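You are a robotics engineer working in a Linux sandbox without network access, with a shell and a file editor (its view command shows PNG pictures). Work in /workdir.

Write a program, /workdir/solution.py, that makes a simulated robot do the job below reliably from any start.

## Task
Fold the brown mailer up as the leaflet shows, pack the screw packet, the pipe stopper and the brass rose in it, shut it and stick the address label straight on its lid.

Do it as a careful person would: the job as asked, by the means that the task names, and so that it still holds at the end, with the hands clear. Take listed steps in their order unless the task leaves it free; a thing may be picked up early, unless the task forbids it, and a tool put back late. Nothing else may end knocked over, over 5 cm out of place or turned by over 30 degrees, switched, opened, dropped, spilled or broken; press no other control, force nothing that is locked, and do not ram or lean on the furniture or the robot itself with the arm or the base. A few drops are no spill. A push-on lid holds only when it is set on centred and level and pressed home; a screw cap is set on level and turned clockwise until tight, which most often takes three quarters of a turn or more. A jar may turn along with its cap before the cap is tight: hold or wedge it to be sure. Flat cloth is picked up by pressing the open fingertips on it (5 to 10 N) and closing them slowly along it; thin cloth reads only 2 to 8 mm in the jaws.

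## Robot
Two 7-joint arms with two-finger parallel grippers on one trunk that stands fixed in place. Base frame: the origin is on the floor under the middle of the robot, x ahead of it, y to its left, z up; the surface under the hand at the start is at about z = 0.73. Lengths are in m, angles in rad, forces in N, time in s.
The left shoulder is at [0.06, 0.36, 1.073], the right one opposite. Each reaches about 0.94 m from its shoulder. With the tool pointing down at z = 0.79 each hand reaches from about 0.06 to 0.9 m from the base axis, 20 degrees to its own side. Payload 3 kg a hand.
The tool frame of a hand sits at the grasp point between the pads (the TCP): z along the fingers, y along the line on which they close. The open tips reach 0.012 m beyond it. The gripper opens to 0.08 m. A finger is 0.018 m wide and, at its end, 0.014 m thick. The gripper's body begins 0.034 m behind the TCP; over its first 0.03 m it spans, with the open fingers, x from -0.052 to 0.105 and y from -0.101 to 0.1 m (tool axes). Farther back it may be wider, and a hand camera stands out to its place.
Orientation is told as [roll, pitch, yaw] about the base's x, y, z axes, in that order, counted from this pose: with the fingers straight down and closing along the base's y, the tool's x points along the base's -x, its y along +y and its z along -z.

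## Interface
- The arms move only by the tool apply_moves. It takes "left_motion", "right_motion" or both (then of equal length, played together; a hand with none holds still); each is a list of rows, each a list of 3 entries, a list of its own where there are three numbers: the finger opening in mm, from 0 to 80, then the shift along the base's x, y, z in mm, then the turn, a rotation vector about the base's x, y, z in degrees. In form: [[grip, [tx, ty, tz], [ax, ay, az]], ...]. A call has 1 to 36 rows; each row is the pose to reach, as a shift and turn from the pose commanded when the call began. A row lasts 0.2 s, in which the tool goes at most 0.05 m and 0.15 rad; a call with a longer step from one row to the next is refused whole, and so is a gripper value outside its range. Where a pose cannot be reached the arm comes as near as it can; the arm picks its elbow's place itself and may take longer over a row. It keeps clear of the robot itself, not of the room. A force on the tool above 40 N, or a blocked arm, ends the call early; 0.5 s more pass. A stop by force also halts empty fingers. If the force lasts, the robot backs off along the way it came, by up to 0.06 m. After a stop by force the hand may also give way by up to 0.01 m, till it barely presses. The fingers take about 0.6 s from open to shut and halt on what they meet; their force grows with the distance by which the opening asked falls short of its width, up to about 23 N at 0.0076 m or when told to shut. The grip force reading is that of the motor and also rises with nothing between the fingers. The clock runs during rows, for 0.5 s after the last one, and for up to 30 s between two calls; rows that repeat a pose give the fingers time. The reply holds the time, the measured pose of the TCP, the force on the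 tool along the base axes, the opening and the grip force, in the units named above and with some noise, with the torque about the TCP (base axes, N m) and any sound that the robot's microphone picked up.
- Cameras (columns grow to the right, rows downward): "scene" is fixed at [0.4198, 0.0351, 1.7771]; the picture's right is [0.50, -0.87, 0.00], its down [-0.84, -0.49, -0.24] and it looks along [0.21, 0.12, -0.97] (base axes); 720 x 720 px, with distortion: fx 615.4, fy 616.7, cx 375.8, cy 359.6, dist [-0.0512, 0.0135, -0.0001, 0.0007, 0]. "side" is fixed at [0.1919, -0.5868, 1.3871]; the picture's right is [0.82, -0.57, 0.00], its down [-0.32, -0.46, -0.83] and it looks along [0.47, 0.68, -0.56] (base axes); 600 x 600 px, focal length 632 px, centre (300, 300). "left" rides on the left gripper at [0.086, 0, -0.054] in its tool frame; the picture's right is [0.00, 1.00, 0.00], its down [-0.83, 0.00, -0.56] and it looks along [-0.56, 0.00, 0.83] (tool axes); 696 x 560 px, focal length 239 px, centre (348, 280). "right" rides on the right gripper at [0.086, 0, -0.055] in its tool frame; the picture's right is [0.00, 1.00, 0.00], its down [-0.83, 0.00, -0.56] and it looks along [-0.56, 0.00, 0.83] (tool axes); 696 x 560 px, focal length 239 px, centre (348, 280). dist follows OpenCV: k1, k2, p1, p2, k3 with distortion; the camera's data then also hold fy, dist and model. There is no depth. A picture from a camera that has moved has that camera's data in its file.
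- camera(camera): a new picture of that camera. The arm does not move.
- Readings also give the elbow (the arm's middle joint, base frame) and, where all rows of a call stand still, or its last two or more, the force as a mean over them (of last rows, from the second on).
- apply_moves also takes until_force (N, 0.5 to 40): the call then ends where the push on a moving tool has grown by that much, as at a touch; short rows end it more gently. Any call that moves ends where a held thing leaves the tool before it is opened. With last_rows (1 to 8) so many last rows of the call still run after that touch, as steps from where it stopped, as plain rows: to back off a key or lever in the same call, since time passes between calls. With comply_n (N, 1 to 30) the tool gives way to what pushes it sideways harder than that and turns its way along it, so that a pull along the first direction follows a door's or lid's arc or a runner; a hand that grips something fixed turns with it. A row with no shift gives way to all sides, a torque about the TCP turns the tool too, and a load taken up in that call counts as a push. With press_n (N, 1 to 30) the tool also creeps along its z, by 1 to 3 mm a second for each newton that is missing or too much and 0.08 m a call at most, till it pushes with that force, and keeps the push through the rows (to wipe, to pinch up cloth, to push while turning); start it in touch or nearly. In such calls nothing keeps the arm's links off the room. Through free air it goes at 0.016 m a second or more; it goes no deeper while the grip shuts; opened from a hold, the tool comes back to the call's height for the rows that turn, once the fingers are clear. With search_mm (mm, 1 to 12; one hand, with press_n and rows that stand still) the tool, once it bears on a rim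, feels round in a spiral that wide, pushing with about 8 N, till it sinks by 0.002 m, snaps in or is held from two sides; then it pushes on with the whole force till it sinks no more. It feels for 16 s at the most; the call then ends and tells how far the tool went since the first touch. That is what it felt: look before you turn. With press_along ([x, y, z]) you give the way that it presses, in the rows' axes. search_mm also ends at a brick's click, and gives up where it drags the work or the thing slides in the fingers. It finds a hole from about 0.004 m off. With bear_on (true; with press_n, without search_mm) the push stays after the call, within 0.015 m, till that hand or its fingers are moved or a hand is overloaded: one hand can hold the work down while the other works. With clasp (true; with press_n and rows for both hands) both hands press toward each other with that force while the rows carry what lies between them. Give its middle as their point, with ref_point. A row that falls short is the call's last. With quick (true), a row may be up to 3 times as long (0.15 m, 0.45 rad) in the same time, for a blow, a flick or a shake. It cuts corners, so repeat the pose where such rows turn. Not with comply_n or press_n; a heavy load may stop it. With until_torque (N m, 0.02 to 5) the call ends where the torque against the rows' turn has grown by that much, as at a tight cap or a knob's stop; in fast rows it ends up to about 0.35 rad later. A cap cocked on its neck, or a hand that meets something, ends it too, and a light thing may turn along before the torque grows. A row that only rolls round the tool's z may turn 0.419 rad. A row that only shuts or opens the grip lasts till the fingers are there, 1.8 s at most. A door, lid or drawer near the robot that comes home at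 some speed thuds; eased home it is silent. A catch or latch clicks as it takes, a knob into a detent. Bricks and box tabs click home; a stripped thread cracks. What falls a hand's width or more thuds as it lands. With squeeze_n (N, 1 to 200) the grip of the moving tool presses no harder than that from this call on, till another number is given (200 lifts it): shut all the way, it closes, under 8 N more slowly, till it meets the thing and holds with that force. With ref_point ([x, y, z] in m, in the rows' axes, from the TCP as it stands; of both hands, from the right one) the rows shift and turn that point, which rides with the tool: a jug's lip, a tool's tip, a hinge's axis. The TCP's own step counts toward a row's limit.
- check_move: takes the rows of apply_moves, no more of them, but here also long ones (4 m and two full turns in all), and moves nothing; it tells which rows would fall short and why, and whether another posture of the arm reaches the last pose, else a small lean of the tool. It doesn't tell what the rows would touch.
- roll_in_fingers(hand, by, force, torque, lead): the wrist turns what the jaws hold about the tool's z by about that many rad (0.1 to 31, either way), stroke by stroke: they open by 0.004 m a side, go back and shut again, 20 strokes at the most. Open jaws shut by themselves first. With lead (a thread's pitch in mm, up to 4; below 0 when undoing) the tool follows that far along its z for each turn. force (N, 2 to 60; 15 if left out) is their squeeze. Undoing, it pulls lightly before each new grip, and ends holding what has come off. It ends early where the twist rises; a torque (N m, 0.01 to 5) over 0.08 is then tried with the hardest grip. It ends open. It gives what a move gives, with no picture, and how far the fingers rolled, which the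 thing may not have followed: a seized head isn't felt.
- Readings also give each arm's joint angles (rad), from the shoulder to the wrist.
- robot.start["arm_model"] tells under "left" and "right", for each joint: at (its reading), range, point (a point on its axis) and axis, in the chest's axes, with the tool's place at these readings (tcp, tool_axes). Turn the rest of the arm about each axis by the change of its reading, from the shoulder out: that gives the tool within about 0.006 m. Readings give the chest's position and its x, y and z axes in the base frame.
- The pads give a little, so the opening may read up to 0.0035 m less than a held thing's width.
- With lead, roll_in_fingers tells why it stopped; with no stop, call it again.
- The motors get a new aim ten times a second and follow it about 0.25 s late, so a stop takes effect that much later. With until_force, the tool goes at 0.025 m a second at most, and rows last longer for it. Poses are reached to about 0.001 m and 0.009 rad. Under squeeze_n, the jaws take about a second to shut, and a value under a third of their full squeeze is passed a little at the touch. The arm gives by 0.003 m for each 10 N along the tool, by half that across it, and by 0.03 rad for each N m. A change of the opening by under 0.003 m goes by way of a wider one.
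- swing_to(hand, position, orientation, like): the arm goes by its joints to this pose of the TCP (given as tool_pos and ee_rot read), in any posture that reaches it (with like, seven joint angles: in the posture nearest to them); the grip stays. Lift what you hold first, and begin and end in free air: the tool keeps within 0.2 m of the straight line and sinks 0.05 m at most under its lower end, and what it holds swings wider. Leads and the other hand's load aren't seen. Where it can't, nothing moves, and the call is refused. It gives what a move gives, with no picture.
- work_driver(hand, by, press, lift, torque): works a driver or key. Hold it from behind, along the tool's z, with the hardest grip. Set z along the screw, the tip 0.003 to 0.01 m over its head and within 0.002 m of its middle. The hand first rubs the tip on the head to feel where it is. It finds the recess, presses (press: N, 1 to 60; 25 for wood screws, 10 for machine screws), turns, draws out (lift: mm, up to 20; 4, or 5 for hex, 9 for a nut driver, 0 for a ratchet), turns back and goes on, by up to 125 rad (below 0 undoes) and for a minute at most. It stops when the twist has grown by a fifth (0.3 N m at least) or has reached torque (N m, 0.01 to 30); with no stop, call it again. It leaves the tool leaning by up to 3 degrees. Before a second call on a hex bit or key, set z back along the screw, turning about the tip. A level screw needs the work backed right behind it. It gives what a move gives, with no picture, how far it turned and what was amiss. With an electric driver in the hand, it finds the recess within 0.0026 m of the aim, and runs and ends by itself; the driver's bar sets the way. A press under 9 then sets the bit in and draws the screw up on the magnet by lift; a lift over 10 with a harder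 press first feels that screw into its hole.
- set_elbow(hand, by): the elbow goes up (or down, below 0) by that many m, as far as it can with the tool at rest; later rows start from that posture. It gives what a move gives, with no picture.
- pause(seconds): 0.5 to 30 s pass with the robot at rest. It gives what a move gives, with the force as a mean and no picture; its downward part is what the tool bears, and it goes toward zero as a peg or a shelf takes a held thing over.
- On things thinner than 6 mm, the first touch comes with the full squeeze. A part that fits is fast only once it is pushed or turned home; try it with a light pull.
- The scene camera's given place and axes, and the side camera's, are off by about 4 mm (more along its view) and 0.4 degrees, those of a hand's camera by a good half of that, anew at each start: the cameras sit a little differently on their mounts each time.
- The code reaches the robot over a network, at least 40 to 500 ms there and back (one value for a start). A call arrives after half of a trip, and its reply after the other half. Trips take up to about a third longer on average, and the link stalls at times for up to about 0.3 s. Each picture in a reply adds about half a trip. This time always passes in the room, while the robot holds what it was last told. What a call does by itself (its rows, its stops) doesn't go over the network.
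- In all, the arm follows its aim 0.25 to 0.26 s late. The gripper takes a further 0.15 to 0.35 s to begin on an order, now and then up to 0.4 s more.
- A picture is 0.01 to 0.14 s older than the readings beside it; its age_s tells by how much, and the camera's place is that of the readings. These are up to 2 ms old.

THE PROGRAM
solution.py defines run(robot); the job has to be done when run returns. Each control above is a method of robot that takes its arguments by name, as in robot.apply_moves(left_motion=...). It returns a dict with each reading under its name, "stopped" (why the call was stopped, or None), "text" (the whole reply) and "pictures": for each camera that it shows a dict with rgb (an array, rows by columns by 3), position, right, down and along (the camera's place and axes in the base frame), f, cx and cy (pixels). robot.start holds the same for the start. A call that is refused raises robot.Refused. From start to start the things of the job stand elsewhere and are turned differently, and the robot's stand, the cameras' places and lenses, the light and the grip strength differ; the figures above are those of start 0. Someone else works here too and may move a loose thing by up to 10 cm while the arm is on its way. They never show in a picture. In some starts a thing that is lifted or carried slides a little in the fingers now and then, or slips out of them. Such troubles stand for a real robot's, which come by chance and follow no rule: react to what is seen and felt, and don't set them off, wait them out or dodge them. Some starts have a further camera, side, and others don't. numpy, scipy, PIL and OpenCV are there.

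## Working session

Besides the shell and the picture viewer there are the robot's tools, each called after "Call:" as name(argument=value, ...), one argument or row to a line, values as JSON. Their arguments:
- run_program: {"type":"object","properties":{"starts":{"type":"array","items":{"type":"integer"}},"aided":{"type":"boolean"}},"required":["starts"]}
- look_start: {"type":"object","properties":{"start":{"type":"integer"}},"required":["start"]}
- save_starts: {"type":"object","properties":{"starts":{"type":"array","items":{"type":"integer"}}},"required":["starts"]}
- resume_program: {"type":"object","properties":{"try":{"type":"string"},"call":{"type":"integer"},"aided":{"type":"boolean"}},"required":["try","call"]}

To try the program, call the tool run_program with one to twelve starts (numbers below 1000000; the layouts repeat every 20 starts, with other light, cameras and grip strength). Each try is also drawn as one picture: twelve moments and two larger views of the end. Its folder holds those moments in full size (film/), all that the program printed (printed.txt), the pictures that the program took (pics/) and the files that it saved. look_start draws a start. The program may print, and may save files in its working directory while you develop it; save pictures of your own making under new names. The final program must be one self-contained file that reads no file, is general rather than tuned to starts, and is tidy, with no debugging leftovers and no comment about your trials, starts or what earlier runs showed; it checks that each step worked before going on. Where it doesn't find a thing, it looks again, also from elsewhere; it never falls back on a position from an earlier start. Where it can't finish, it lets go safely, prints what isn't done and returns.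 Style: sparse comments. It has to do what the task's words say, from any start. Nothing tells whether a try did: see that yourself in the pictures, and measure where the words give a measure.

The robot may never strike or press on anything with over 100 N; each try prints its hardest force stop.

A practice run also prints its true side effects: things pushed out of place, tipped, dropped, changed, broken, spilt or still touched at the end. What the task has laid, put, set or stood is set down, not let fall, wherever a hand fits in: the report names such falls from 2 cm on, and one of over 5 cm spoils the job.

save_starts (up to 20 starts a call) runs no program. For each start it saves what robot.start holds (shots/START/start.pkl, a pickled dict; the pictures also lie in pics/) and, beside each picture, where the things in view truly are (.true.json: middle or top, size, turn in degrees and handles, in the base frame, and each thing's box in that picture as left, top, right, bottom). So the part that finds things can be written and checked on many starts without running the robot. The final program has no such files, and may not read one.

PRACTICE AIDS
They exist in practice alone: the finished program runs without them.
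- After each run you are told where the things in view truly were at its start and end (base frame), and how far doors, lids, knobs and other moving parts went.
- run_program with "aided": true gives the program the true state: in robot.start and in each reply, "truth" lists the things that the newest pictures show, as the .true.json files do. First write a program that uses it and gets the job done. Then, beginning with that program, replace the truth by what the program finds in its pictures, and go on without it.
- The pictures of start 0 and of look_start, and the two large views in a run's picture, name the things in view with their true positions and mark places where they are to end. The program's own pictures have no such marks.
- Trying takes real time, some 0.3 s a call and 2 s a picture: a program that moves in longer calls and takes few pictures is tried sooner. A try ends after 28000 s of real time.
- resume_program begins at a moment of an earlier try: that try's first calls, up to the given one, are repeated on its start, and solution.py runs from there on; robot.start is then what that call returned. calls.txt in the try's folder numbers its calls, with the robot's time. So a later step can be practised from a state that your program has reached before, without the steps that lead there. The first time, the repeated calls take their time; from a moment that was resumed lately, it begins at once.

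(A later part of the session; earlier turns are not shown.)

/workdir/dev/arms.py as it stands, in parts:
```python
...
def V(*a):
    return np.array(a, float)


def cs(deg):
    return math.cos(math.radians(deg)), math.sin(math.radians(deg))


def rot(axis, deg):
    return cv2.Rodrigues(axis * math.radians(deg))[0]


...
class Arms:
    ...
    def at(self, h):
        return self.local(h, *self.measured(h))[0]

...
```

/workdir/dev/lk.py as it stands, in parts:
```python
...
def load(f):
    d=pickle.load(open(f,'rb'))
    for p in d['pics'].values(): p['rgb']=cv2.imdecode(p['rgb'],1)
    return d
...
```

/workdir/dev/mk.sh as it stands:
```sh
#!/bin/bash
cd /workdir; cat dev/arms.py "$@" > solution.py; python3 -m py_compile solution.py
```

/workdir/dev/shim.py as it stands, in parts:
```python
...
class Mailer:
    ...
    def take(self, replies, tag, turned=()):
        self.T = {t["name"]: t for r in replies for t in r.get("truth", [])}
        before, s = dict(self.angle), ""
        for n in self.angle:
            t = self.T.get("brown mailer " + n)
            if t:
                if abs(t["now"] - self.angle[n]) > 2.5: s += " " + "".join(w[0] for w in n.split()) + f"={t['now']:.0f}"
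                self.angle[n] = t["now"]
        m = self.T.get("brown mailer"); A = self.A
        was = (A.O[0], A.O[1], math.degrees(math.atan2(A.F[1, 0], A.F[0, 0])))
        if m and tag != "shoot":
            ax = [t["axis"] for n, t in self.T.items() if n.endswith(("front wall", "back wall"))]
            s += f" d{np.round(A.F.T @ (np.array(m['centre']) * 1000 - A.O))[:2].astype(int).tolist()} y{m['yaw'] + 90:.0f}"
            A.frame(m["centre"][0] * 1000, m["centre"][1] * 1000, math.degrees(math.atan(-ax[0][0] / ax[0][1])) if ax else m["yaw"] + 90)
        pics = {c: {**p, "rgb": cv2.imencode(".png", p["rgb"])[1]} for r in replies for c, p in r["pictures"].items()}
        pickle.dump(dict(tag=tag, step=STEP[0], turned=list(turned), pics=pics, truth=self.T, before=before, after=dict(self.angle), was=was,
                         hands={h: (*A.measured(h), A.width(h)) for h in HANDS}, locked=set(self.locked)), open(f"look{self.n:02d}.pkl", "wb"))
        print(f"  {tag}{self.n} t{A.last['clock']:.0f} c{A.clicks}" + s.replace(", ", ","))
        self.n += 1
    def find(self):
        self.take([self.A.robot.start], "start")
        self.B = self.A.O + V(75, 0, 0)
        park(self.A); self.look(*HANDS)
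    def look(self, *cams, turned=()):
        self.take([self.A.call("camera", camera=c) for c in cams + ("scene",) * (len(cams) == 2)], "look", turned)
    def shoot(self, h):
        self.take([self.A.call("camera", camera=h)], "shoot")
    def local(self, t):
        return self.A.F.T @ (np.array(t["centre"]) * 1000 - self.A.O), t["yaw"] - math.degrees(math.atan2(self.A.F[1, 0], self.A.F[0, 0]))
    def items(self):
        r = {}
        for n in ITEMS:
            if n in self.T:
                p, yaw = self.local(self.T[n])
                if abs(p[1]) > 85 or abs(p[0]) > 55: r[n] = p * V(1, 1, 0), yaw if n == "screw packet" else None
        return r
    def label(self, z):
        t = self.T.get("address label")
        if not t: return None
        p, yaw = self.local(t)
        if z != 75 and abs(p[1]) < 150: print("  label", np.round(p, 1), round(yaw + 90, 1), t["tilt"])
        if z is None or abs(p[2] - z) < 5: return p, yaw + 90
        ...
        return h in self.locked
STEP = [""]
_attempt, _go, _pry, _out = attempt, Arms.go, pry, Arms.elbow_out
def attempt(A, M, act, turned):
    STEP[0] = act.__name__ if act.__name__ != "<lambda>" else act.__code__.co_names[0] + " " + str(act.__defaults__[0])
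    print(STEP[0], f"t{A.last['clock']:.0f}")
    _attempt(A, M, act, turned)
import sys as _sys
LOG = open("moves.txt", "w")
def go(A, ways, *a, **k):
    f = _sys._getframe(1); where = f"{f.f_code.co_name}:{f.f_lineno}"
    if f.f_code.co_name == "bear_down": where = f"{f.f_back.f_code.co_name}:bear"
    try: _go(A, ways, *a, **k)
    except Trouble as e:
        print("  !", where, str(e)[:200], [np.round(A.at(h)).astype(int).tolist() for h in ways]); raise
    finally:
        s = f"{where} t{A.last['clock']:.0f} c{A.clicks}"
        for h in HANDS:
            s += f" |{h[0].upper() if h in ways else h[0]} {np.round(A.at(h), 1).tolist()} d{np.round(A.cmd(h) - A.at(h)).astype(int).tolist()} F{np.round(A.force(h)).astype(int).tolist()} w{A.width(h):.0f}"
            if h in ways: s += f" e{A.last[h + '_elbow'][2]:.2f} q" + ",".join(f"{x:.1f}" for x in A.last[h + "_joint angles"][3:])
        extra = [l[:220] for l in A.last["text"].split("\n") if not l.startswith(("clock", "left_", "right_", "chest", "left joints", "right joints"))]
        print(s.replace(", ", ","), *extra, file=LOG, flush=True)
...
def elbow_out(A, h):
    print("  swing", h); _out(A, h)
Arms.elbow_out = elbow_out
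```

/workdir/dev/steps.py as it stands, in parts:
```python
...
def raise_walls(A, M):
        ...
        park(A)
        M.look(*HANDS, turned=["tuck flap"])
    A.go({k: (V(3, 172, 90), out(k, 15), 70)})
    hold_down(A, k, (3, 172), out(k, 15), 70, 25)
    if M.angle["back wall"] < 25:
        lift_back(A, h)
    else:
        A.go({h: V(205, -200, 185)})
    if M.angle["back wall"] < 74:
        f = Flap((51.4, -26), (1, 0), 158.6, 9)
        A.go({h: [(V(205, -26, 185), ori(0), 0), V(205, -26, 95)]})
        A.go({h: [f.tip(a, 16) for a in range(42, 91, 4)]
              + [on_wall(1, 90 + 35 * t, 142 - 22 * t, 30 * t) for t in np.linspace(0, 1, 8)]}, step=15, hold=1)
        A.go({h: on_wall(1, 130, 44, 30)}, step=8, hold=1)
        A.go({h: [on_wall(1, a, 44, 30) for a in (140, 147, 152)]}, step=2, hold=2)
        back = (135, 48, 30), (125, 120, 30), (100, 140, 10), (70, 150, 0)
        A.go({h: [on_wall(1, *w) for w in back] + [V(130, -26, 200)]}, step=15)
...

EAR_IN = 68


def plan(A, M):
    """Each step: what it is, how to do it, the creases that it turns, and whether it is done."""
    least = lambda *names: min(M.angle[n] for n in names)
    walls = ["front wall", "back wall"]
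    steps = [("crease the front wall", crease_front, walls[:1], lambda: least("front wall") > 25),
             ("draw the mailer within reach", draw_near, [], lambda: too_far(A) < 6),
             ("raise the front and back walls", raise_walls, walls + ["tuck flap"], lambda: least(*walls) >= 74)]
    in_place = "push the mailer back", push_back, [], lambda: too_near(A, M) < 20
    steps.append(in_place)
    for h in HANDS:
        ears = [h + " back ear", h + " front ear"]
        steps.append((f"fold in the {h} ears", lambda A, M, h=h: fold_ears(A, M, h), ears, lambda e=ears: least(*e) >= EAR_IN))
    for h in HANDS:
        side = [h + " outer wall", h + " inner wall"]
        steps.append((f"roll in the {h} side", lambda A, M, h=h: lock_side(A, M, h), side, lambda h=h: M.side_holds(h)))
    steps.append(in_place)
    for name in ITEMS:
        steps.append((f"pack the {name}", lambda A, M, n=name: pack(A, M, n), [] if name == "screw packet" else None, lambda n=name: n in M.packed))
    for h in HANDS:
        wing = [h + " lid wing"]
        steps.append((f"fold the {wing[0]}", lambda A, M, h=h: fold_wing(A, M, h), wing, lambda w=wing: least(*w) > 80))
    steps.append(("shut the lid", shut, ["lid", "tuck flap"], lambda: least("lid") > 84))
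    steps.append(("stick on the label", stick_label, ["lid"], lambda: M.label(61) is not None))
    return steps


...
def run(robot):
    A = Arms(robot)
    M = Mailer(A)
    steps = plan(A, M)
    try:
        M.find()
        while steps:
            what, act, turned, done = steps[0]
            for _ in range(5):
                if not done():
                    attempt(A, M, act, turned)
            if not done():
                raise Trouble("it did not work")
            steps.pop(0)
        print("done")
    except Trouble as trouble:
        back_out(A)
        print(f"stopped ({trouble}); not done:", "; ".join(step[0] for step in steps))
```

```bash
cd /workdir; grep -n "walls 8\|bw=\|fw=" runs/04[5-9]_start8/printed.txt runs/05[0-4]_start8/printed.txt | cut -c1-130 | head -70; grep -n "on_wall\|def " dev/old/s1.py | head -60
```

```text
runs/045_start8/printed.txt:8:   T: bw=93 l=8 tf=10 box [-2,-1,1] y-2 t0
runs/045_start8/printed.txt:9:   T: bw=44 l=1 tf=46 box [0,-2,1] y-2 t0
runs/045_start8/printed.txt:11:   T: bw=121 l=6 tf=51 box [0,-2,1] y-2 t0
runs/045_start8/printed.txt:13:   T: bw=125 l=1 box [0,-2,1] y-2 t0
runs/045_start8/printed.txt:15:   T: bw=135 box [0,-2,1] y-2 t0
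runs/045_start8/printed.txt:17:   T: bw=139 lbe=-6 rbe=-6 box [0,-2,1] y-2 t0
runs/045_start8/printed.txt:19:   T: bw=142 lbe=-12 rbe=-12 box [0,-2,1] y-2 t0
runs/045_start8/printed.txt:20:   T: bw=82 lbe=-0 box [0,-2,2] y-2 t0
runs/045_start8/printed.txt:22:   T: fw=133 box [2,0,1] y-1 t0
runs/045_start8/printed.txt:24:   T: fw=139 lfe=-5 rfe=-5 box [2,0,1] y-1 t0
runs/045_start8/printed.txt:26:   T: fw=143 lfe=-13 rfe=-13 box [2,0,1] y-1 t0
runs/045_start8/printed.txt:27:   T: fw=81 lfe=-1 rfe=-1 box [2,0,2] y-1 t0
runs/045_start8/printed.txt:29:   T: fw=92 lfe=1 rbe=-0 box [22,-6,2] y-7 t0
runs/045_start8/printed.txt:36:   T: fw=94 rfe=1 box [20,7,2] y-2 t0
runs/046_start8/printed.txt:10:   T: bw=95 l=8 tf=8 box [-2,1,2] y-1 t0
runs/046_start8/printed.txt:11:   T: bw=44 l=1 tf=46 box [0,1,1] y-1 t0
runs/046_start8/printed.txt:13:   T: bw=122 l=6 tf=49 box [0,1,1] y-1 t0
runs/046_start8/printed.txt:15:   T: bw=130 l=1 box [0,1,1] y-1 t0
runs/046_start8/printed.txt:17:   T: bw=138 lbe=-4 rbe=-4 box [0,1,1] y-1 t0
runs/046_start8/printed.txt:19:   T: bw=142 lbe=-10 rbe=-10 box [0,1,1] y-1 t0
runs/046_start8/printed.txt:21:   T: bw=145 lbe=-18 rbe=-18 box [0,1,1] y-1 t0
runs/046_start8/printed.txt:22:   T: bw=84 lbe=-5 box [0,1,2] y-1 t0
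runs/046_start8/printed.txt:24:   T: fw=136 box [2,0,1] y0 t0
runs/046_start8/printed.txt:26:   T: fw=141 lfe=-8 rfe=-8 box [3,0,1] y0 t0
runs/046_start8/printed.txt:28:   T: fw=145 lfe=-18 rfe=-18 box [3,0,1] y0 t0
runs/046_start8/printed.txt:29:   T: fw=82 lfe=-5 rfe=-5 box [2,0,2] y0 t0
runs/047_start8/printed.txt:10:   T: bw=94 low=-2 l=7 tf=8 box [-3,0,2] y-1 t0
runs/047_start8/printed.txt:11:   T: bw=45 low=-0 l=1 tf=45 box [0,0,2] y-1 t0
runs/047_start8/printed.txt:13:   T: bw=122 l=6 tf=49 box [0,0,2] y-1 t0
runs/047_start8/printed.txt:15:   T: bw=129 l=1 box [0,0,1] y-1 t0
runs/047_start8/printed.txt:17:   T: bw=137 lbe=-3 rbe=-3 box [0,0,1] y-1 t0
runs/047_start8/printed.txt:19:   T: bw=141 lbe=-10 rbe=-10 box [0,0,1] y-1 t0
runs/047_start8/printed.txt:21:   T: bw=144 lbe=-17 rbe=-17 box [0,0,1] y-1 t0
runs/047_start8/printed.txt:22:   T: bw=84 lbe=-4 box [0,0,2] y-1 t0
runs/047_start8/printed.txt:24:   T: fw=136 box [3,0,1] y0 t0
runs/047_start8/printed.txt:26:   T: fw=141 lfe=-7 rfe=-7 box [3,0,1] y0 t0
runs/047_start8/printed.txt:28:   T: fw=145 lfe=-17 rfe=-17 box [4,0,1] y0 t0
runs/047_start8/printed.txt:29:   T: fw=82 lfe=-5 rfe=-5 box [2,0,2] y0 t0
runs/047_start8/printed.txt:36:   T: fw=69 lfe=154 row=-0 box [2,1,1] y0 t0
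runs/047_start8/printed.txt:43:   T: bw=68 lbe=146 box [2,1,2] y0 t0
runs/047_start8/printed.txt:50:   T: fw=83 low=2 rfe=120 box [1,-1,5] y0 t2
runs/047_start8/printed.txt:52:   T: fw=72 low=-0 rfe=154 box [1,-1,2] y0 t0
runs/049_start8/printed.txt:21:   T: fw=137 lfe=-3 rfe=-3 box [2,0,1] y1 t0
runs/049_start8/printed.txt:23:   T: fw=141 lfe=-9 rfe=-9 box [3,0,1] y1 t0
runs/049_start8/printed.txt:25:   T: fw=145 lfe=-18 rfe=-18 box [3,0,1] y1 t0
runs/049_start8/printed.txt:26:   T: fw=83 lfe=-5 rfe=-5 box [2,0,2] y0 t0
runs/050_start8/printed.txt:10:   T: bw=77 lbe=98 box [1,0,3] y0 t1
runs/050_start8/printed.txt:12:   T: bw=66 lbe=146 box [2,0,1] y0 t0
runs/050_start8/printed.txt:17:   T: fw=84 lfe=120 row=2 box [3,0,5] y0 t2
runs/050_start8/printed.txt:19:   T: bw=69 fw=73 lfe=155 row=-0 box [2,0,2] y0 t0
runs/052_start8/printed.txt:11:   T: bw=76 fw=65 rbe=93 box [1,-1,3] y0 t1
runs/054_start8/printed.txt:17:   T: bw=79 rbe=100 box [1,-1,3] y-1 t1
runs/054_start8/printed.txt:19:   T: bw=66 rbe=145 box [2,-1,1] y-1 t0
1:def ease(p, o=None, g=None, zs=(22, 12, 6, 3, 1, 0)):
3:def press(A, h, spot, o, g=76, push=27):
7:def release(A, h, *to):
9:def park(A, *hs):
14:    def __init__(self, hinge, n, length, half):
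16:    def tip(self, a, lap=12):
21:def pry(A, h, f, o, top=40, N=10):
26:    def seat():
40:def safe_pry(A, h, f, o, hold):
46:def raise_flap(A, name, h, f, o, spot, oh, to, oend=None):
60:def front(A):
62:def tuck(A):
65:def wing(A, h):
71:def wall(fb, a, r, lean, v=-26):
74:def back(A):
75:    def G(a):
96:def ear_pose(s, fb, e, off=0):
106:def ear(A, h, fb, to=160):
115:def ears(A, h):
122:def square(A, h):
128:def jaw(s, v, z, g, lean=0):
131:def side(A, h, done):
135:    def hold():
171:def main(A):
```

```bash
cd /workdir; python3 - <<'E'
import re
s=open('dev/steps.py').read()
s=s.replace("EAR_IN = 68\n","EAR_IN = 68\nATTEMPTS = 5\n").replace("for _ in range(5):\n                if not done()","for _ in range(ATTEMPTS):\n                if not done()")
open('dev/steps.py','w').write(s)
s=open('dev/shim.py').read()
s=s.replace('''        for n in self.angle:
            t = self.T.get("brown mailer " + n)
            if t:
                if abs(t["now"] - self.angle[n]) > 2.5: s += " " + "".join(w[0] for w in n.split()) + f"={t['now']:.0f}"
                self.angle[n] = t["now"]
        m = self.T.get("brown mailer"); A = self.A
''','''        m = self.T.get("brown mailer"); A = self.A
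        got = {n: (self.T["brown mailer " + n]["now"], "=") for n in self.angle if "brown mailer " + n in self.T}
        if m:
            loc = lambda t: rot(Z, -m["yaw"] - 90) @ (np.array(t["pivot"]) - m["centre"]) * 1000
            for n, t in self.T.items():
                if n.endswith(" ear"):
                    p = loc(t); got.setdefault(n.split()[3] + " wall", (math.degrees(math.atan2(p[2], abs(p[0]) - 53)), "~"))
            for n, t in self.T.items():
                if n.endswith(" wing"):
                    b = got.get("back wall", [self.angle["back wall"]])[0]; p = loc(t) - V(51.4 + 59 * cs(b)[0], 0, 59 * cs(b)[1])
                    got.setdefault("lid", ((math.degrees(math.atan2(p[2], p[0])) - b + 90) % 360 - 90, "~"))
        for n in turned:
            if n not in got and tag == "look" and not FAILED[0]:
                v = {"tuck flap": 58 if len(turned) == 1 else 35, "lid": 91, "front wall": 38 if len(turned) == 1 else 82, "back wall": 82, "outer wall": 86}
                got[n] = v.get(n, 85), "?"
        self.sure = {n: k for n, (a, k) in got.items()}
        for n, (a, k) in got.items():
            if abs(a - self.angle[n]) > 3.5: s += " " + "".join(w[0] for w in n.split()) + f"{k}{a:.0f}"
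            self.angle[n] = a
''')
s=s.replace("locked=set(self.locked))","locked=set(self.locked), sure=self.sure, packed=set(self.packed))")
s=s.replace('''STEP = [""]''','''STEP, FAILED, ATTEMPTS = [""], [0], 3''')
s=s.replace('''    print(STEP[0], f"t{A.last['clock']:.0f}")
''','''    print(STEP[0], file=LOG); FAILED[0] = 0
''')
s=s.replace('''        print("  !", where, str(e)[:200]''','''        FAILED[0] = 1; print("  !", where, str(e)[:90]''')
s=s.replace('''        print(f"  {tag}{self.n} t{A.last['clock']:.0f} c{A.clicks}" + s.replace(", ", ","))
''','''        print(f"  {tag}{self.n} {STEP[0]} t{A.last['clock']:.0f} c{A.clicks}" + s.replace(", ", ","), file=LOG)
''')
s=s.replace('print("  swing", h);','print("  swing", h, file=LOG);').replace('print("  label", np.round(p, 1), round(yaw + 90, 1), t["tilt"])','print("  label", np.round(p, 1), round(yaw + 90, 1), t["tilt"], file=LOG)')
s=s.replace('''FAILED[0] = 1; print("  !", where, str(e)[:90], [np.round(A.at(h)).astype(int).tolist() for h in ways]); raise''','''FAILED[0] = 1; print("  !", where, str(e)[:200], [np.round(A.at(h)).astype(int).tolist() for h in ways], file=LOG); raise''')
s+='''
import builtins
def print(*a, **k):
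    if "file" in k: return builtins.print(*a, **k)
    builtins.print("  P", *a, file=LOG, flush=True)
    if not str(a[0]).startswith("trying"): builtins.print(" ".join(map(str, a))[:110])
'''
open('dev/shim.py','w').write(s)
E
bash dev/mk.sh dev/steps.py dev/shim.py; python3 dev/fake.py 8 2>&1 | tail -5; python3 - <<'E'
import pickle
d=pickle.load(open('/workdir/runs/076_start1/look02.pkl','rb'))
for k in ('brown mailer','brown mailer front wall','brown mailer back wall','brown mailer lid','brown mailer left lid wing'): print(d['truth'][k])
E
```

```text
    p = loc(t); got.setdefault(n.split()[3] + " wall", (math.degrees(math.atan2(p[2], abs(p[0]) - 53)), "~"))
  File "solution.py", line 802, in <lambda>
    loc = lambda t: rot(Z, -m["yaw"] - 90) @ (np.array(t["pivot"]) - m["centre"]) * 1000
                                                       ~^^^^^^^^^
KeyError: 'pivot'
{'name': 'brown mailer', 'centre': [0.388, -0.04, 0.743], 'size': [0.176, 0.103, 0.003], 'yaw': -90.0, 'tilt': 0, 'foot_top_z': [0.742, 0.745]}
{'name': 'brown mailer front wall', 'centre': [0.307, -0.04, 0.743], 'moves': 'turns', 'axis': [0.0, 1.0, 0.0], 'pivot': [0.336, -0.04, 0.743], 'now': 0.0, 'shut_open': [90.0, 0.0]}
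{'name': 'brown mailer back wall', 'centre': [0.469, -0.04, 0.743], 'moves': 'turns', 'axis': [0.0, -1.0, 0.0], 'pivot': [0.439, -0.04, 0.743], 'now': -0.0, 'shut_open': [90.0, 0.0]}
{'name': 'brown mailer lid', 'centre': [0.548, -0.04, 0.743], 'moves': 'turns', 'axis': [0.0, -1.0, 0.0], 'pivot': [0.498, -0.04, 0.743], 'now': 0.0, 'shut_open': [90.0, 0.0]}
{'name': 'brown mailer left lid wing', 'centre': [0.549, 0.058, 0.743], 'handles': [[0.559, 0.079, 0.744]], 'moves': 'turns', 'axis': [1.0, 0.0, 0.0], 'pivot': [0.547, 0.037, 0.743], 'now': 0.1, 'shut_open': [90.0, 0.0]}
```

```bash
cd /workdir; python3 - <<'E'
import pickle,glob,numpy as np,math
for f in sorted(glob.glob(f'runs/076_start*/look*.pkl')):
    T=pickle.load(open(f,'rb'))['truth']
    for w in ('front','back'):
        t=T.get(f'brown mailer {w} wall')
        if t and t['now']>55:
            m=T['brown mailer']; a=math.radians(m['yaw']+90); F=np.array([[math.cos(a),math.sin(a),0],[-math.sin(a),math.cos(a),0],[0,0,1]])
            for n,e in T.items():
                if n.endswith(w+' ear'):
                    p=F@(np.array(e['pivot'])-t['pivot'])*1000; q=F@(np.array(e['pivot'])-m['centre'])*1000
                    print(f[5:],w,t['now'],np.round(p),np.round(q),round(math.degrees(math.atan2(q[2],abs(q[0])-51.4))),m['tilt'])
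E
```

```text
076_start0/look10.pkl back 64.1 [31. 85.  0.] [ 53.  84. -46.] -88 64
076_start0/look12.pkl front 78.0 [25. 84. 17.] [ 6. 85. 65.] 125 67
076_start0/look12.pkl front 78.0 [ 25. -85.  17.] [  5. -85.  65.] 126 67
076_start11/look09.pkl back 65.0 [30. 85.  0.] [ 50.  85. -47.] -91 65
076_start11/look13.pkl front 78.5 [24. 85. 17.] [ 4. 85. 65.] 126 67
076_start11/look13.pkl front 78.5 [ 25. -85.  17.] [  5. -85.  65.] 126 67
076_start14/look10.pkl back 64.9 [30. 85.  0.] [ 52.  85. -47.] -89 65
076_start14/look11.pkl front 77.7 [25. 84. 18.] [ 4. 84. 65.] 126 66
076_start14/look11.pkl front 77.7 [ 24. -85.  18.] [  3. -85.  65.] 127 66
076_start14/look13.pkl front 77.5 [ 27. -85.  16.] [  9. -85.  65.] 123 70
076_start14/look13.pkl front 77.5 [25. 85. 16.] [ 7. 85. 65.] 124 70
076_start15/look09.pkl back 64.6 [30. 85.  0.] [ 52.  85. -46.] -89 65
076_start16/look09.pkl back 65.5 [30. 85.  0.] [ 51.  85. -47.] -90 66
076_start17/look09.pkl back 65.6 [31. 85.  0.] [ 52.  84. -47.] -90 66
076_start3/look10.pkl front 79.1 [-6. 85. 29.] [-57.  86.  29.] 79 0
076_start3/look10.pkl back 62.5 [14. 84. 26.] [66. 85. 26.] 60 0
076_start4/look10.pkl back 65.2 [30. 85.  0.] [ 52.  86. -47.] -89 66
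076_start5/look09.pkl back 64.8 [31. 85.  0.] [ 52.  84. -47.] -90 65
076_start6/look10.pkl back 64.6 [30. 85.  0.] [ 53.  85. -46.] -89 65
076_start8/look10.pkl back 64.7 [30. 85.  0.] [ 51.  85. -46.] -90 65
```

```bash
cd /workdir; python3 - <<'E'
s=open('dev/steps.py').read()
s=s.replace('wall"] < 74','wall"] < WALL_UP').replace("least(*walls) >= 74","least(*walls) >= WALL_UP").replace("EAR_IN = 68\n","WALL_UP = 68\nEAR_IN = 68\n")
open('dev/steps.py','w').write(s)
s=open('dev/shim.py').read()
s=s.replace("abs(p[0]) - 53","abs(p[0]) - 51.4").replace('if n.endswith(" ear"):','if n.endswith(" ear") and "pivot" in t:').replace('if n.endswith(" wing"):','if n.endswith(" wing") and "pivot" in t:')
open('dev/shim.py','w').write(s)
E
bash dev/mk.sh dev/steps.py dev/shim.py; python3 dev/fake.py 8 2>&1 | tail -12; cat dev/fake.py | head -70; rm -f look*.pkl moves.txt; ls
```

```text
done
8 calls 201 pics 53 t 620
   
import sys, pickle, json, glob, numpy as np, math, os
from scipy.spatial.transform import Rotation as Rot
sys.path.insert(0,'/workdir/dev'); import ik
DOWN = np.diag([-1.0, 1.0, -1.0])
class Fake:
    class Refused(Exception): pass
    def __init__(s, n, G):
        s.G=G; s.start=pickle.load(open(f'/workdir/shots/{n}/start.pkl','rb')); s.T={}
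        for f in glob.glob(f'/workdir/shots/{n}/pics/*.true.json'):
            for t in json.load(open(f))['things']: s.T[t['name']]=t
        s.start['truth']=list(s.T.values()); s.r=dict(s.start); s.r['pictures']={}; s.calls=0; s.pics=0; s.poses=[]
    def apply_moves(s, **k):
        f=sys._getframe(4); fn=f.f_code.co_name; s.calls+=1; r=s.r=dict(s.r); r['stopped']=None; r['text']='click' if fn=='lock_side' else ''
        for h in ('left','right'):
            rows=k.get(h+'_motion')
            if not rows: continue
            assert len(rows)<=36
            p0=np.array(r[h+'_tool_pos']); R0=Rot.from_euler('xyz',r[h+'_ee_rot']); pp,RR=p0,R0
            for g,t,a in rows:
                assert 0<=g<=80,(fn,g)
                p=p0+np.array(t)/1000; R=Rot.from_rotvec(a,degrees=True)*R0
                assert np.linalg.norm(p-pp)<0.05 and (R*RR.inv()).magnitude()<0.15,(fn,f.f_lineno)
                pp,RR=p,R; s.poses.append((f'{fn}:{f.f_lineno}',h,p,R.as_matrix()@DOWN,g))
            r[h+'_tool_pos']=p.tolist(); r[h+'_ee_rot']=R.as_euler('xyz').tolist(); r[h+'_gripper_width']=g/1000; r[h+'_elbow']=[0,0,1.2]
            st=s.G['STEP'][0]
            if st.startswith('pack') and g==0:
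                n=st[5:]; w=s.G['ITEMS'][n][0]
                if fn=='pick': s.w=f.f_locals['width']
                r[h+'_gripper_width']=s.w/1000
        r['clock']+=0.2*len(rows or k.get('left_motion'))+0.85
        set=lambda n,a: s.T.setdefault('brown mailer '+n,{'name':'brown mailer '+n,'axis':[0,1,0]}).update(now=a)
        L=f.f_locals
        if fn=='raise_flap' and s.calls and 'stand' in getattr(s,'prev',''): set(L['name'],55)
        if fn=='raise_walls': s.after=[('front wall',85),('back wall',85)]
        if fn=='park':
            for n,a in getattr(s,'after',[]): set(n,a)
        if fn=='fold_ear': set(L['h']+(' back ear' if L['end']>0 else ' front ear'),85)
        if fn=='crease_inner': set(L['h']+' inner wall',80)
        if fn=='lift_outer': set(L['h']+' outer wall',42)
        if fn=='roll_in': set(L['h']+' outer wall',90)
        if fn=='fold_wing': set(L['h']+' lid wing',90)
        if fn=='shut': s.after=[('lid',90)]
        if fn=='set_down': s.T['screw packet'].update(centre=(np.array(s.T['brown mailer']['centre'])+[.11,.29,0]).tolist(),yaw=-135)
        if fn=='pack' and L['name'] in L['M'].packed: s.T[L['name']]['centre']=s.T['brown mailer']['centre']
        if fn=='stick_label': s.T['address label']['centre']=(np.array(s.T['brown mailer']['centre'])+[0,-.022,.06]).tolist()
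        if fn=='slide' and s.prev!='slide': s.T['brown mailer']['centre'][0]+=L['du']/1000
        s.prev=fn
        return r
    def camera(s,camera):
        s.pics+=1; s.r['clock']+=0.6; return {**s.r,'text':'','truth':list(s.T.values())}
def dry(n, quiet=True):
    os.makedirs('/tmp/dry',exist_ok=True); os.chdir('/tmp/dry')
    G={}; exec(compile(open('/workdir/solution.py').read(),'solution.py','exec'),G)
    if quiet: G['print']=lambda *a,**k: print(*a) if not k and str(a[0]).startswith(('stop','done','try','  !')) else None
    r=Fake(n,G); G['run'](r); print(n,'calls',r.calls,'pics',r.pics,'t',round(r.r['clock'])); return r
def reach(r):
    q={h:np.array([-1.2,1.05,1.4,2.4,-1.3,1.15,-0.4]) for h in ('left','right')}; bad={}; on=False
    for w,h,p,R,g in r.poses:
        on=on or not w.startswith('park')
        if not on: continue
        if w.startswith('park'): q[h]=np.array([-1.2,1.05,1.4,2.4,-1.3,1.15,-0.4]); q[h],e=ik.ik(h,q[h],p,R,25); continue
        q[h],e=ik.ik(h,q[h],p,R,8); lo,hi=np.array(ik.M[h]['range']).T; m=np.minimum(q[h]-lo,hi-q[h])
        if e>0.003 or m.min()<0.02: bad[w+h[0]]=max(bad.get(w+h[0],(0,0)),(round(e*1000),int(m.argmin())+1))
    print('  ',' '.join(f'{k}:{v[0]}/q{v[1]}' for k,v in bad.items()))
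if __name__=='__main__':
    for n in sys.argv[1:]: reach(dry(int(n), len(sys.argv)>2))
__pycache__
dev
pics
runs
shots
solution.py
start0
```

Call:
run_program(
  starts=[0,1,3,4,6,11,25,34,35,36,37,39],
  aided=true,
)

```text
start 0: the program ran to its end; ended at 471 s after 217 calls; force stops 1, the hardest at 40 N; side effects: none; picture: runs/077_start0/film.png
truly, at the start (base frame, m): brown mailer middle [0.585, -0.014, 0.743], turned -90.0 degrees; screw packet middle [0.663, 0.37, 0.75], turned 72.0 degrees; brown mailer inside top [0.589, -0.014, 0.745], turned -90.0 degrees; pipe stopper middle [0.655, 0.289, 0.75], turned -81.0 degrees; brass rose middle [0.762, 0.161, 0.75], turned -32.0 degrees; address label middle [0.639, -0.314, 0.817], turned -90.0 degrees; brown mailer left inner wall middle [0.585, 0.169, 0.743], turned to -0.0 degrees (shut 90.0, open 0.0); brown mailer right back ear middle [0.664, -0.121, 0.743], turned to 0.0 degrees (shut 90.0, open 0.0); brown mailer right outer wall middle [0.584, -0.132, 0.743], turned to 0.0 degrees (shut 90.0, open 0.0); brown mailer right wall top middle [0.584, -0.164, 0.743], turned to -0.0 degrees (shut 90.0, open 0.0); brown mailer left wall top middle [0.585, 0.137, 0.743], turned to -0.0 degrees (shut 90.0, open 0.0); brown mailer right inner wall middle [0.584, -0.196, 0.743], turned to -0.0 degrees (shut 90.0, open 0.0); brown mailer right lid wing middle [0.745, -0.113, 0.743], turned to 0.0 degrees (shut 90.0, open 0.0); brown mailer right front ear middle [0.505, -0.121, 0.743], turned to -0.0 degrees (shut 90.0, open 0.0); label feeder middle [0.7, -0.314, 0.779], turned -90.0 degrees; brown mailer back wall middle [0.666, -0.014, 0.743], turned to -0.0 degrees (shut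 90.0, open 0.0)
truly, at the end (base frame, m): brown mailer middle [0.507, 0.22, 0.787], turned -129.0 degrees; screw packet middle [0.663, 0.37, 0.75], turned 72.0 degrees; brown mailer inside top [0.51, 0.218, 0.784], turned -129.0 degrees; pipe stopper middle [0.655, 0.289, 0.75], turned -81.0 degrees; brass rose middle [0.763, 0.161, 0.75], turned -32.0 degrees; address label middle [0.639, -0.314, 0.817], turned -90.0 degrees; brown mailer right inner wall middle [0.447, 0.063, 0.82], turned to 6.7 degrees (shut 90.0, open 0.0); brown mailer right wall top middle [0.446, 0.093, 0.808], turned to 0.7 degrees (shut 90.0, open 0.0); brown mailer right front ear middle [0.455, 0.147, 0.844], turned to 78.9 degrees (shut 90.0, open 0.0); brown mailer right outer wall middle [0.449, 0.123, 0.797], turned to 37.9 degrees (shut 90.0, open 0.0); brown mailer right back ear middle [0.494, 0.114, 0.765], turned to 73.5 degrees (shut 90.0, open 0.0); brown mailer left front ear middle [0.568, 0.287, 0.844], turned to 77.5 degrees (shut 90.0, open 0.0); brown mailer left wall top middle [0.614, 0.274, 0.818], turned to 37.8 degrees (shut 90.0, open 0.0); brown mailer right lid wing middle [0.549, 0.065, 0.773], turned to 35.6 degrees (shut 90.0, open 0.0); brown mailer left inner wall middle [0.6, 0.247, 0.822], turned to 65.5 degrees (shut 90.0, open 0.0); brown mailer front wall middle [0.497, 0.229, 0.856], turned to 61.2 degrees (shut 90.0, open 0.0)
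truly, parts that move: brown mailer left inner wall turns from 90 (shut) to 0 (open) degrees: -0 at the start, -0 to 113.2 on the way, 65.5 at the end; brown mailer right back ear turns from 90 (shut) to 0 (open) degrees: 0 at the start, -10.6 to 145.4 on the way, 73.5 at the end; brown mailer right outer wall turns from 90 (shut) to 0 (open) degrees: 0 at the start, -7 to 96.6 on the way, 37.9 at the end; brown mailer right wall top turns from 90 (shut) to 0 (open) degrees: -0 at the start, -4.4 to 12.6 on the way, 0.7 at the end; brown mailer left wall top turns from 90 (shut) to 0 (open) degrees: -0 at the start, -0.9 to 87.8 on the way, 37.8 at the end; brown mailer right inner wall turns from 90 (shut) to 0 (open) degrees: -0 at the start, -6 to 20.2 on the way, 6.7 at the end; brown mailer right lid wing turns from 90 (shut) to 0 (open) degrees: 0 at the start, 0 to 37.7 on the way, 35.6 at the end; brown mailer right front ear turns from 90 (shut) to 0 (open) degrees: -0 at the start, -15.7 to 154.6 on the way, 78.9 at the end
stopped (it did not work); not done: roll in the left side; roll in the right side; push the mailer back; pack

start 1: the program ran to its end; ended at 481 s after 198 calls; force stops 3, the hardest at 40 N; side effects: none; picture: runs/077_start1/film.png
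truly, at the start (base frame, m): brown mailer middle [0.388, -0.04, 0.743], turned -90.0 degrees; screw packet middle [0.58, 0.282, 0.75], turned -101.0 degrees; brown mailer inside top [0.392, -0.04, 0.745], turned -90.0 degrees; pipe stopper middle [0.602, 0.148, 0.75], turned 93.0 degrees; brass rose middle [0.469, 0.335, 0.75], turned -179.0 degrees; address label middle [0.443, -0.34, 0.817], turned -90.0 degrees; label feeder middle [0.504, -0.34, 0.779], turned -90.0 degrees; brown mailer right lid wing middle [0.549, -0.138, 0.743], turned to 0.0 degrees (shut 90.0, open 0.0); brown mailer right back ear middle [0.468, -0.147, 0.743], turned to 0.0 degrees (shut 90.0, open 0.0); brown mailer left inner wall middle [0.388, 0.143, 0.743], turned to -0.0 degrees (shut 90.0, open 0.0); brown mailer right inner wall middle [0.388, -0.223, 0.743], turned to -0.0 degrees (shut 90.0, open 0.0); brown mailer tuck flap middle [0.624, -0.04, 0.743], turned to -0.0 degrees (shut 90.0, open 0.0); brown mailer right wall top middle [0.388, -0.191, 0.743], turned to -0.0 degrees (shut 90.0, open 0.0); brown mailer lid middle [0.548, -0.04, 0.743], turned to -0.0 degrees (shut 90.0, open 0.0); brown mailer right outer wall middle [0.388, -0.158, 0.743], turned to 0.0 degrees (shut 90.0, open 0.0); brown mailer left wall top middle [0.388, 0.111, 0.743], turned to -0.0 degrees (shut 90.0, open 0.0)
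truly, at the end (base frame, m): brown mailer middle [0.359, 0.058, 0.743], turned -84.0 degrees; screw packet middle [0.58, 0.282, 0.75], turned -101.0 degrees; brown mailer inside top [0.363, 0.059, 0.745], turned -84.0 degrees; pipe stopper middle [0.602, 0.148, 0.75], turned 93.0 degrees; brass rose middle [0.469, 0.335, 0.75], turned -179.0 degrees; address label middle [0.443, -0.34, 0.817], turned -90.0 degrees; brown mailer left wall top middle [0.345, 0.183, 0.793], turned to 27.4 degrees (shut 90.0, open 0.0); brown mailer right lid wing middle [0.453, -0.03, 0.848], turned to 14.0 degrees (shut 90.0, open 0.0); brown mailer left inner wall middle [0.348, 0.159, 0.811], turned to 70.0 degrees (shut 90.0, open 0.0); brown mailer left lid wing middle [0.436, 0.166, 0.846], turned to 0.1 degrees (shut 90.0, open 0.0); brown mailer right inner wall middle [0.379, -0.124, 0.744], turned to -0.4 degrees (shut 90.0, open 0.0); brown mailer left outer wall middle [0.347, 0.164, 0.767], turned to 51.5 degrees (shut 90.0, open 0.0); brown mailer right wall top middle [0.376, -0.092, 0.744], turned to -0.3 degrees (shut 90.0, open 0.0); brown mailer left back ear middle [0.389, 0.153, 0.777], turned to 75.3 degrees (shut 90.0, open 0.0); brown mailer right back ear middle [0.409, -0.027, 0.777], turned to 76.0 degrees (shut 90.0, open 0.0); brown mailer right front ear middle [0.332, -0.035, 0.776], turned to 79.0 degrees (shut 90.0, open 0.0)
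truly, parts that move: brown mailer right lid wing turns from 90 (shut) to 0 (open) degrees: 0 at the start, 0 to 32.9 on the way, 14 at the end; brown mailer right back ear turns from 90 (shut) to 0 (open) degrees: 0 at the start, -11.3 to 147.5 on the way, 76 at the end; brown mailer left inner wall turns from 90 (shut) to 0 (open) degrees: -0 at the start, -0 to 123.8 on the way, 70 at the end; brown mailer right inner wall turns from 90 (shut) to 0 (open) degrees: -0 at the start, -3.7 to 4.6 on the way, -0.4 at the end; brown mailer tuck flap turns from 90 (shut) to 0 (open) degrees: -0 at the start, -0 to 111.5 on the way, 34.3 at the end; brown mailer right wall top turns from 90 (shut) to 0 (open) degrees: -0 at the start, -4.7 to 1.2 on the way, -0.3 at the end; brown mailer lid turns from 90 (shut) to 0 (open) degrees: -0 at the start, -0.1 to 5.6 on the way, -0.1 at the end; brown mailer right outer wall turns from 90 (shut) to 0 (open) degrees: 0 at the start, -1.7 to 3.1 on the way, 0.4 at the end
stopped (it did not work); not done: roll in the left side; roll in the right side; push the mailer back; pack

start 3: the program ran to its end; ended at 302 s after 112 calls; force stops 2, the hardest at 40 N; side effects: none; picture: runs/077_start3/film.png
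truly, at the start (base frame, m): brown mailer middle [0.435, -0.121, 0.743], turned -90.0 degrees; screw packet middle [0.474, 0.23, 0.75], turned -100.0 degrees; brown mailer inside top [0.439, -0.121, 0.745], turned -90.0 degrees; pipe stopper middle [0.682, 0.036, 0.75], turned -131.0 degrees; brass rose middle [0.577, 0.097, 0.75], turned -155.0 degrees; address label middle [0.49, -0.421, 0.817], turned -90.0 degrees; label feeder middle [0.551, -0.421, 0.779], turned -90.0 degrees; brown mailer right back ear middle [0.514, -0.228, 0.743], turned to 0.0 degrees (shut 90.0, open 0.0); brown mailer right inner wall middle [0.435, -0.303, 0.743], turned to -0.0 degrees (shut 90.0, open 0.0); brown mailer right lid wing middle [0.595, -0.219, 0.743], turned to 0.0 degrees (shut 90.0, open 0.0); brown mailer right wall top middle [0.435, -0.272, 0.743], turned to -0.0 degrees (shut 90.0, open 0.0); brown mailer right outer wall middle [0.435, -0.239, 0.743], turned to 0.0 degrees (shut 90.0, open 0.0); brown mailer left lid wing middle [0.595, -0.022, 0.743], turned to 0.0 degrees (shut 90.0, open 0.0); brown mailer back wall middle [0.516, -0.121, 0.743], turned to -0.0 degrees (shut 90.0, open 0.0); brown mailer lid middle [0.595, -0.121, 0.743], turned to -0.0 degrees (shut 90.0, open 0.0); brown mailer left back ear middle [0.514, -0.013, 0.743], turned to 0.0 degrees (shut 90.0, open 0.0)
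truly, at the end (base frame, m): brown mailer middle [0.435, -0.124, 0.743], turned -90.0 degrees; screw packet middle [0.474, 0.23, 0.75], turned -100.0 degrees; brown mailer inside top [0.439, -0.124, 0.745], turned -90.0 degrees; pipe stopper middle [0.682, 0.036, 0.75], turned -131.0 degrees; brass rose middle [0.577, 0.097, 0.75], turned -155.0 degrees; address label middle [0.49, -0.421, 0.817], turned -90.0 degrees; brown mailer right lid wing middle [0.532, -0.222, 0.843], turned to 0.0 degrees (shut 90.0, open 0.0); brown mailer left lid wing middle [0.532, -0.025, 0.843], turned to 0.1 degrees (shut 90.0, open 0.0); brown mailer right inner wall middle [0.435, -0.307, 0.744], turned to 0.8 degrees (shut 90.0, open 0.0); brown mailer left inner wall middle [0.435, 0.059, 0.743], turned to 0.4 degrees (shut 90.0, open 0.0); brown mailer right wall top middle [0.435, -0.275, 0.744], turned to -0.6 degrees (shut 90.0, open 0.0); brown mailer left wall top middle [0.435, 0.027, 0.744], turned to -0.4 degrees (shut 90.0, open 0.0); brown mailer right back ear middle [0.478, -0.213, 0.778], turned to 78.1 degrees (shut 90.0, open 0.0); brown mailer left back ear middle [0.479, -0.033, 0.778], turned to 75.3 degrees (shut 90.0, open 0.0); brown mailer right outer wall middle [0.435, -0.242, 0.744], turned to 0.1 degrees (shut 90.0, open 0.0); brown mailer left outer wall middle [0.435, -0.006, 0.744], turned to 0.0 degrees (shut 90.0, open 0.0)
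truly, parts that move: brown mailer right back ear turns from 90 (shut) to 0 (open) degrees: 0 at the start, -11.9 to 148.3 on the way, 78.1 at the end; brown mailer right inner wall turns from 90 (shut) to 0 (open) degrees: -0 at the start, -0 to 1 on the way, 0.8 at the end; brown mailer right lid wing turns from 90 (shut) to 0 (open) degrees: 0 at the start, 0 to 0 on the way, 0 at the end; brown mailer right wall top turns from 90 (shut) to 0 (open) degrees: -0 at the start, -0.9 to -0 on the way, -0.6 at the end; brown mailer right outer wall turns from 90 (shut) to 0 (open) degrees: 0 at the start, -0.6 to 0.6 on the way, 0.1 at the end; brown mailer left lid wing turns from 90 (shut) to 0 (open) degrees: 0 at the start, 0 to 0.2 on the way, 0.1 at the end; brown mailer back wall turns from 90 (shut) to 0 (open) degrees: -0 at the start, -0.1 to 143.1 on the way, 64.7 at the end; brown mailer lid turns from 90 (shut) to 0 (open) degrees: -0 at the start, -0 to 5.7 on the way, 0.9 at the end
stopped (a pose was out of reach); not done: fold in the right ears; roll in the left side; roll in the right

start 4: the program ran to its end; ended at 513 s after 215 calls; force stops 0; side effects: none; picture: runs/077_start4/film.png
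truly, at the start (base frame, m): brown mailer middle [0.538, -0.04, 0.743], turned -90.0 degrees; screw packet middle [0.724, 0.279, 0.75], turned 75.0 degrees; brown mailer inside top [0.542, -0.04, 0.745], turned -90.0 degrees; pipe stopper middle [0.741, 0.197, 0.75], turned 131.0 degrees; brass rose middle [0.54, 0.261, 0.75], turned -79.0 degrees; address label middle [0.593, -0.34, 0.817], turned -90.0 degrees; brown mailer right wall top middle [0.538, -0.191, 0.743], turned to -0.0 degrees (shut 90.0, open 0.0); brown mailer right back ear middle [0.618, -0.147, 0.743], turned to 0.0 degrees (shut 90.0, open 0.0); brown mailer right inner wall middle [0.538, -0.223, 0.743], turned to -0.0 degrees (shut 90.0, open 0.0); brown mailer right outer wall middle [0.538, -0.158, 0.743], turned to 0.0 degrees (shut 90.0, open 0.0); label feeder middle [0.654, -0.34, 0.779], turned -90.0 degrees; brown mailer left inner wall middle [0.538, 0.143, 0.743], turned to -0.0 degrees (shut 90.0, open 0.0); brown mailer right lid wing middle [0.699, -0.138, 0.743], turned to 0.0 degrees (shut 90.0, open 0.0); brown mailer right front ear middle [0.458, -0.147, 0.743], turned to -0.0 degrees (shut 90.0, open 0.0); brown mailer left wall top middle [0.538, 0.111, 0.743], turned to -0.0 degrees (shut 90.0, open 0.0); brown mailer back wall middle [0.619, -0.04, 0.743], turned to -0.0 degrees (shut 90.0, open 0.0)
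truly, at the end (base frame, m): brown mailer middle [0.451, 0.311, 0.782], turned -129.0 degrees; screw packet middle [0.724, 0.279, 0.75], turned 75.0 degrees; brown mailer inside top [0.454, 0.308, 0.78], turned -129.0 degrees; pipe stopper middle [0.741, 0.197, 0.75], turned 131.0 degrees; brass rose middle [0.554, 0.275, 0.75], turned -81.0 degrees; address label middle [0.594, -0.34, 0.817], turned -90.0 degrees; brown mailer right inner wall middle [0.348, 0.161, 0.794], turned to 0.6 degrees (shut 90.0, open 0.0); brown mailer right wall top middle [0.364, 0.188, 0.79], turned to -0.7 degrees (shut 90.0, open 0.0); brown mailer right front ear middle [0.397, 0.242, 0.83], turned to 83.2 degrees (shut 90.0, open 0.0); brown mailer right outer wall middle [0.381, 0.217, 0.786], turned to 11.1 degrees (shut 90.0, open 0.0); brown mailer right back ear middle [0.436, 0.206, 0.772], turned to 74.2 degrees (shut 90.0, open 0.0); brown mailer left wall top middle [0.558, 0.384, 0.815], turned to 44.6 degrees (shut 90.0, open 0.0); brown mailer right lid wing middle [0.496, 0.15, 0.782], turned to 22.2 degrees (shut 90.0, open 0.0); brown mailer left front ear middle [0.507, 0.38, 0.83], turned to 79.1 degrees (shut 90.0, open 0.0); brown mailer left inner wall middle [0.547, 0.357, 0.822], turned to 68.8 degrees (shut 90.0, open 0.0); brown mailer front wall middle [0.438, 0.321, 0.844], turned to 77.6 degrees (shut 90.0, open 0.0)
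truly, parts that move: brown mailer right wall top turns from 90 (shut) to 0 (open) degrees: -0 at the start, -5.3 to 6.5 on the way, -0.7 at the end; brown mailer right back ear turns from 90 (shut) to 0 (open) degrees: 0 at the start, -9.7 to 146.2 on the way, 74.2 at the end; brown mailer right inner wall turns from 90 (shut) to 0 (open) degrees: -0 at the start, -7 to 5.9 on the way, 0.6 at the end; brown mailer right outer wall turns from 90 (shut) to 0 (open) degrees: 0 at the start, -5.9 to 34.6 on the way, 11.1 at the end; brown mailer left inner wall turns from 90 (shut) to 0 (open) degrees: -0 at the start, -0 to 124.1 on the way, 68.8 at the end; brown mailer right lid wing turns from 90 (shut) to 0 (open) degrees: 0 at the start, 0 to 48.5 on the way, 22.2 at the end; brown mailer right front ear turns from 90 (shut) to 0 (open) degrees: -0 at the start, -15 to 161.3 on the way, 83.2 at the end; brown mailer left wall top turns from 90 (shut) to 0 (open) degrees: -0 at the start, -0.9 to 106.9 on the way, 44.6 at the end
stopped (it did not work); not done: roll in the left side; roll in the right side; push the mailer back; pack

start 6: the program ran to its end; ended at 439 s after 191 calls; force stops 3, the hardest at 57 N; side effects: none; picture: runs/077_start6/film.png
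truly, at the start (base frame, m): brown mailer middle [0.488, 0.06, 0.743], turned -90.0 degrees; screw packet middle [0.6, 0.247, 0.75], turned 53.0 degrees; brown mailer inside top [0.492, 0.06, 0.745], turned -90.0 degrees; pipe stopper middle [0.542, 0.409, 0.75], turned -90.0 degrees; brass rose middle [0.61, 0.332, 0.75], turned 151.0 degrees; address label middle [0.543, -0.24, 0.817], turned -90.0 degrees; brown mailer left inner wall middle [0.488, 0.243, 0.743], turned to -0.0 degrees (shut 90.0, open 0.0); brown mailer left wall top middle [0.488, 0.211, 0.743], turned to -0.0 degrees (shut 90.0, open 0.0); brown mailer right front ear middle [0.408, -0.047, 0.743], turned to -0.0 degrees (shut 90.0, open 0.0); brown mailer left outer wall middle [0.488, 0.178, 0.743], turned to 0.0 degrees (shut 90.0, open 0.0); brown mailer right outer wall middle [0.488, -0.058, 0.743], turned to 0.0 degrees (shut 90.0, open 0.0); brown mailer right wall top middle [0.488, -0.091, 0.743], turned to -0.0 degrees (shut 90.0, open 0.0); brown mailer left back ear middle [0.568, 0.167, 0.743], turned to 0.0 degrees (shut 90.0, open 0.0); brown mailer front wall middle [0.407, 0.06, 0.743], turned to 0.0 degrees (shut 90.0, open 0.0); brown mailer right inner wall middle [0.488, -0.123, 0.743], turned to -0.0 degrees (shut 90.0, open 0.0); brown mailer left front ear middle [0.408, 0.167, 0.743], turned to -0.0 degrees (shut 90.0, open 0.0)
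truly, at the end (base frame, m): brown mailer middle [0.4, 0.263, 0.743], turned -122.0 degrees; screw packet middle [0.6, 0.247, 0.75], turned 53.0 degrees; brown mailer inside top [0.403, 0.26, 0.745], turned -122.0 degrees; pipe stopper middle [0.542, 0.409, 0.75], turned -91.0 degrees; brass rose middle [0.61, 0.332, 0.75], turned 151.0 degrees; address label middle [0.543, -0.24, 0.817], turned -90.0 degrees; brown mailer right inner wall middle [0.315, 0.125, 0.803], turned to 1.4 degrees (shut 90.0, open 0.0); brown mailer right wall top middle [0.327, 0.146, 0.782], turned to 1.4 degrees (shut 90.0, open 0.0); brown mailer right outer wall middle [0.341, 0.168, 0.762], turned to 38.4 degrees (shut 90.0, open 0.0); brown mailer right back ear middle [0.403, 0.153, 0.778], turned to 73.0 degrees (shut 90.0, open 0.0); brown mailer right lid wing middle [0.457, 0.112, 0.82], turned to 12.9 degrees (shut 90.0, open 0.0); brown mailer right front ear middle [0.306, 0.216, 0.779], turned to 79.4 degrees (shut 90.0, open 0.0); brown mailer left wall top middle [0.454, 0.35, 0.804], turned to 36.1 degrees (shut 90.0, open 0.0); brown mailer left inner wall middle [0.439, 0.325, 0.809], turned to 64.9 degrees (shut 90.0, open 0.0); brown mailer left lid wing middle [0.563, 0.277, 0.817], turned to 0.8 degrees (shut 90.0, open 0.0); brown mailer left outer wall middle [0.451, 0.344, 0.772], turned to 74.2 degrees (shut 90.0, open 0.0)
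truly, parts that move: brown mailer left inner wall turns from 90 (shut) to 0 (open) degrees: -0 at the start, -0 to 114.4 on the way, 64.9 at the end; brown mailer left wall top turns from 90 (shut) to 0 (open) degrees: -0 at the start, -0.8 to 106.6 on the way, 36.1 at the end; brown mailer right front ear turns from 90 (shut) to 0 (open) degrees: -0 at the start, -12.9 to 154.2 on the way, 79.4 at the end; brown mailer left outer wall turns from 90 (shut) to 0 (open) degrees: 0 at the start, -0.4 to 132.2 on the way, 74.2 at the end; brown mailer right outer wall turns from 90 (shut) to 0 (open) degrees: 0 at the start, -1.8 to 97.4 on the way, 38.4 at the end; brown mailer right wall top turns from 90 (shut) to 0 (open) degrees: -0 at the start, -4.6 to 9.8 on the way, 1.4 at the end; brown mailer left back ear turns from 90 (shut) to 0 (open) degrees: 0 at the start, -10.6 to 157.4 on the way, 84.5 at the end; brown mailer front wall turns from 90 (shut) to 0 (open) degrees: 0 at the start, 0 to 143.6 on the way, 45 at the end
stopped (it did not work); not done: roll in the left side; roll in the right side; push the mailer back; pack

start 11: the program ran to its end; ended at 424 s after 190 calls; force stops 2, the hardest at 49 N; side effects: none; picture: runs/077_start11/film.png
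truly, at the start (base frame, m): brown mailer middle [0.443, -0.021, 0.743], turned -82.0 degrees; screw packet middle [0.692, 0.189, 0.75], turned -159.0 degrees; brown mailer inside top [0.447, -0.02, 0.745], turned -82.0 degrees; pipe stopper middle [0.531, 0.294, 0.75], turned 165.0 degrees; brass rose middle [0.606, 0.294, 0.75], turned -167.0 degrees; address label middle [0.496, -0.386, 0.817], turned -90.0 degrees; label feeder middle [0.557, -0.386, 0.779], turned -90.0 degrees; brown mailer right inner wall middle [0.467, -0.202, 0.743], turned to -0.0 degrees (shut 90.0, open 0.0); brown mailer right lid wing middle [0.615, -0.097, 0.743], turned to 0.0 degrees (shut 90.0, open 0.0); brown mailer right back ear middle [0.536, -0.117, 0.743], turned to 0.0 degrees (shut 90.0, open 0.0); brown mailer right wall top middle [0.463, -0.17, 0.743], turned to -0.0 degrees (shut 90.0, open 0.0); brown mailer left inner wall middle [0.419, 0.161, 0.743], turned to -0.0 degrees (shut 90.0, open 0.0); brown mailer right outer wall middle [0.458, -0.138, 0.743], turned to 0.0 degrees (shut 90.0, open 0.0); brown mailer left wall top middle [0.423, 0.129, 0.743], turned to -0.0 degrees (shut 90.0, open 0.0); teal job board middle [0.514, -0.086, 0.736], turned -90.0 degrees; brown mailer left back ear middle [0.507, 0.096, 0.743], turned to 0.0 degrees (shut 90.0, open 0.0)
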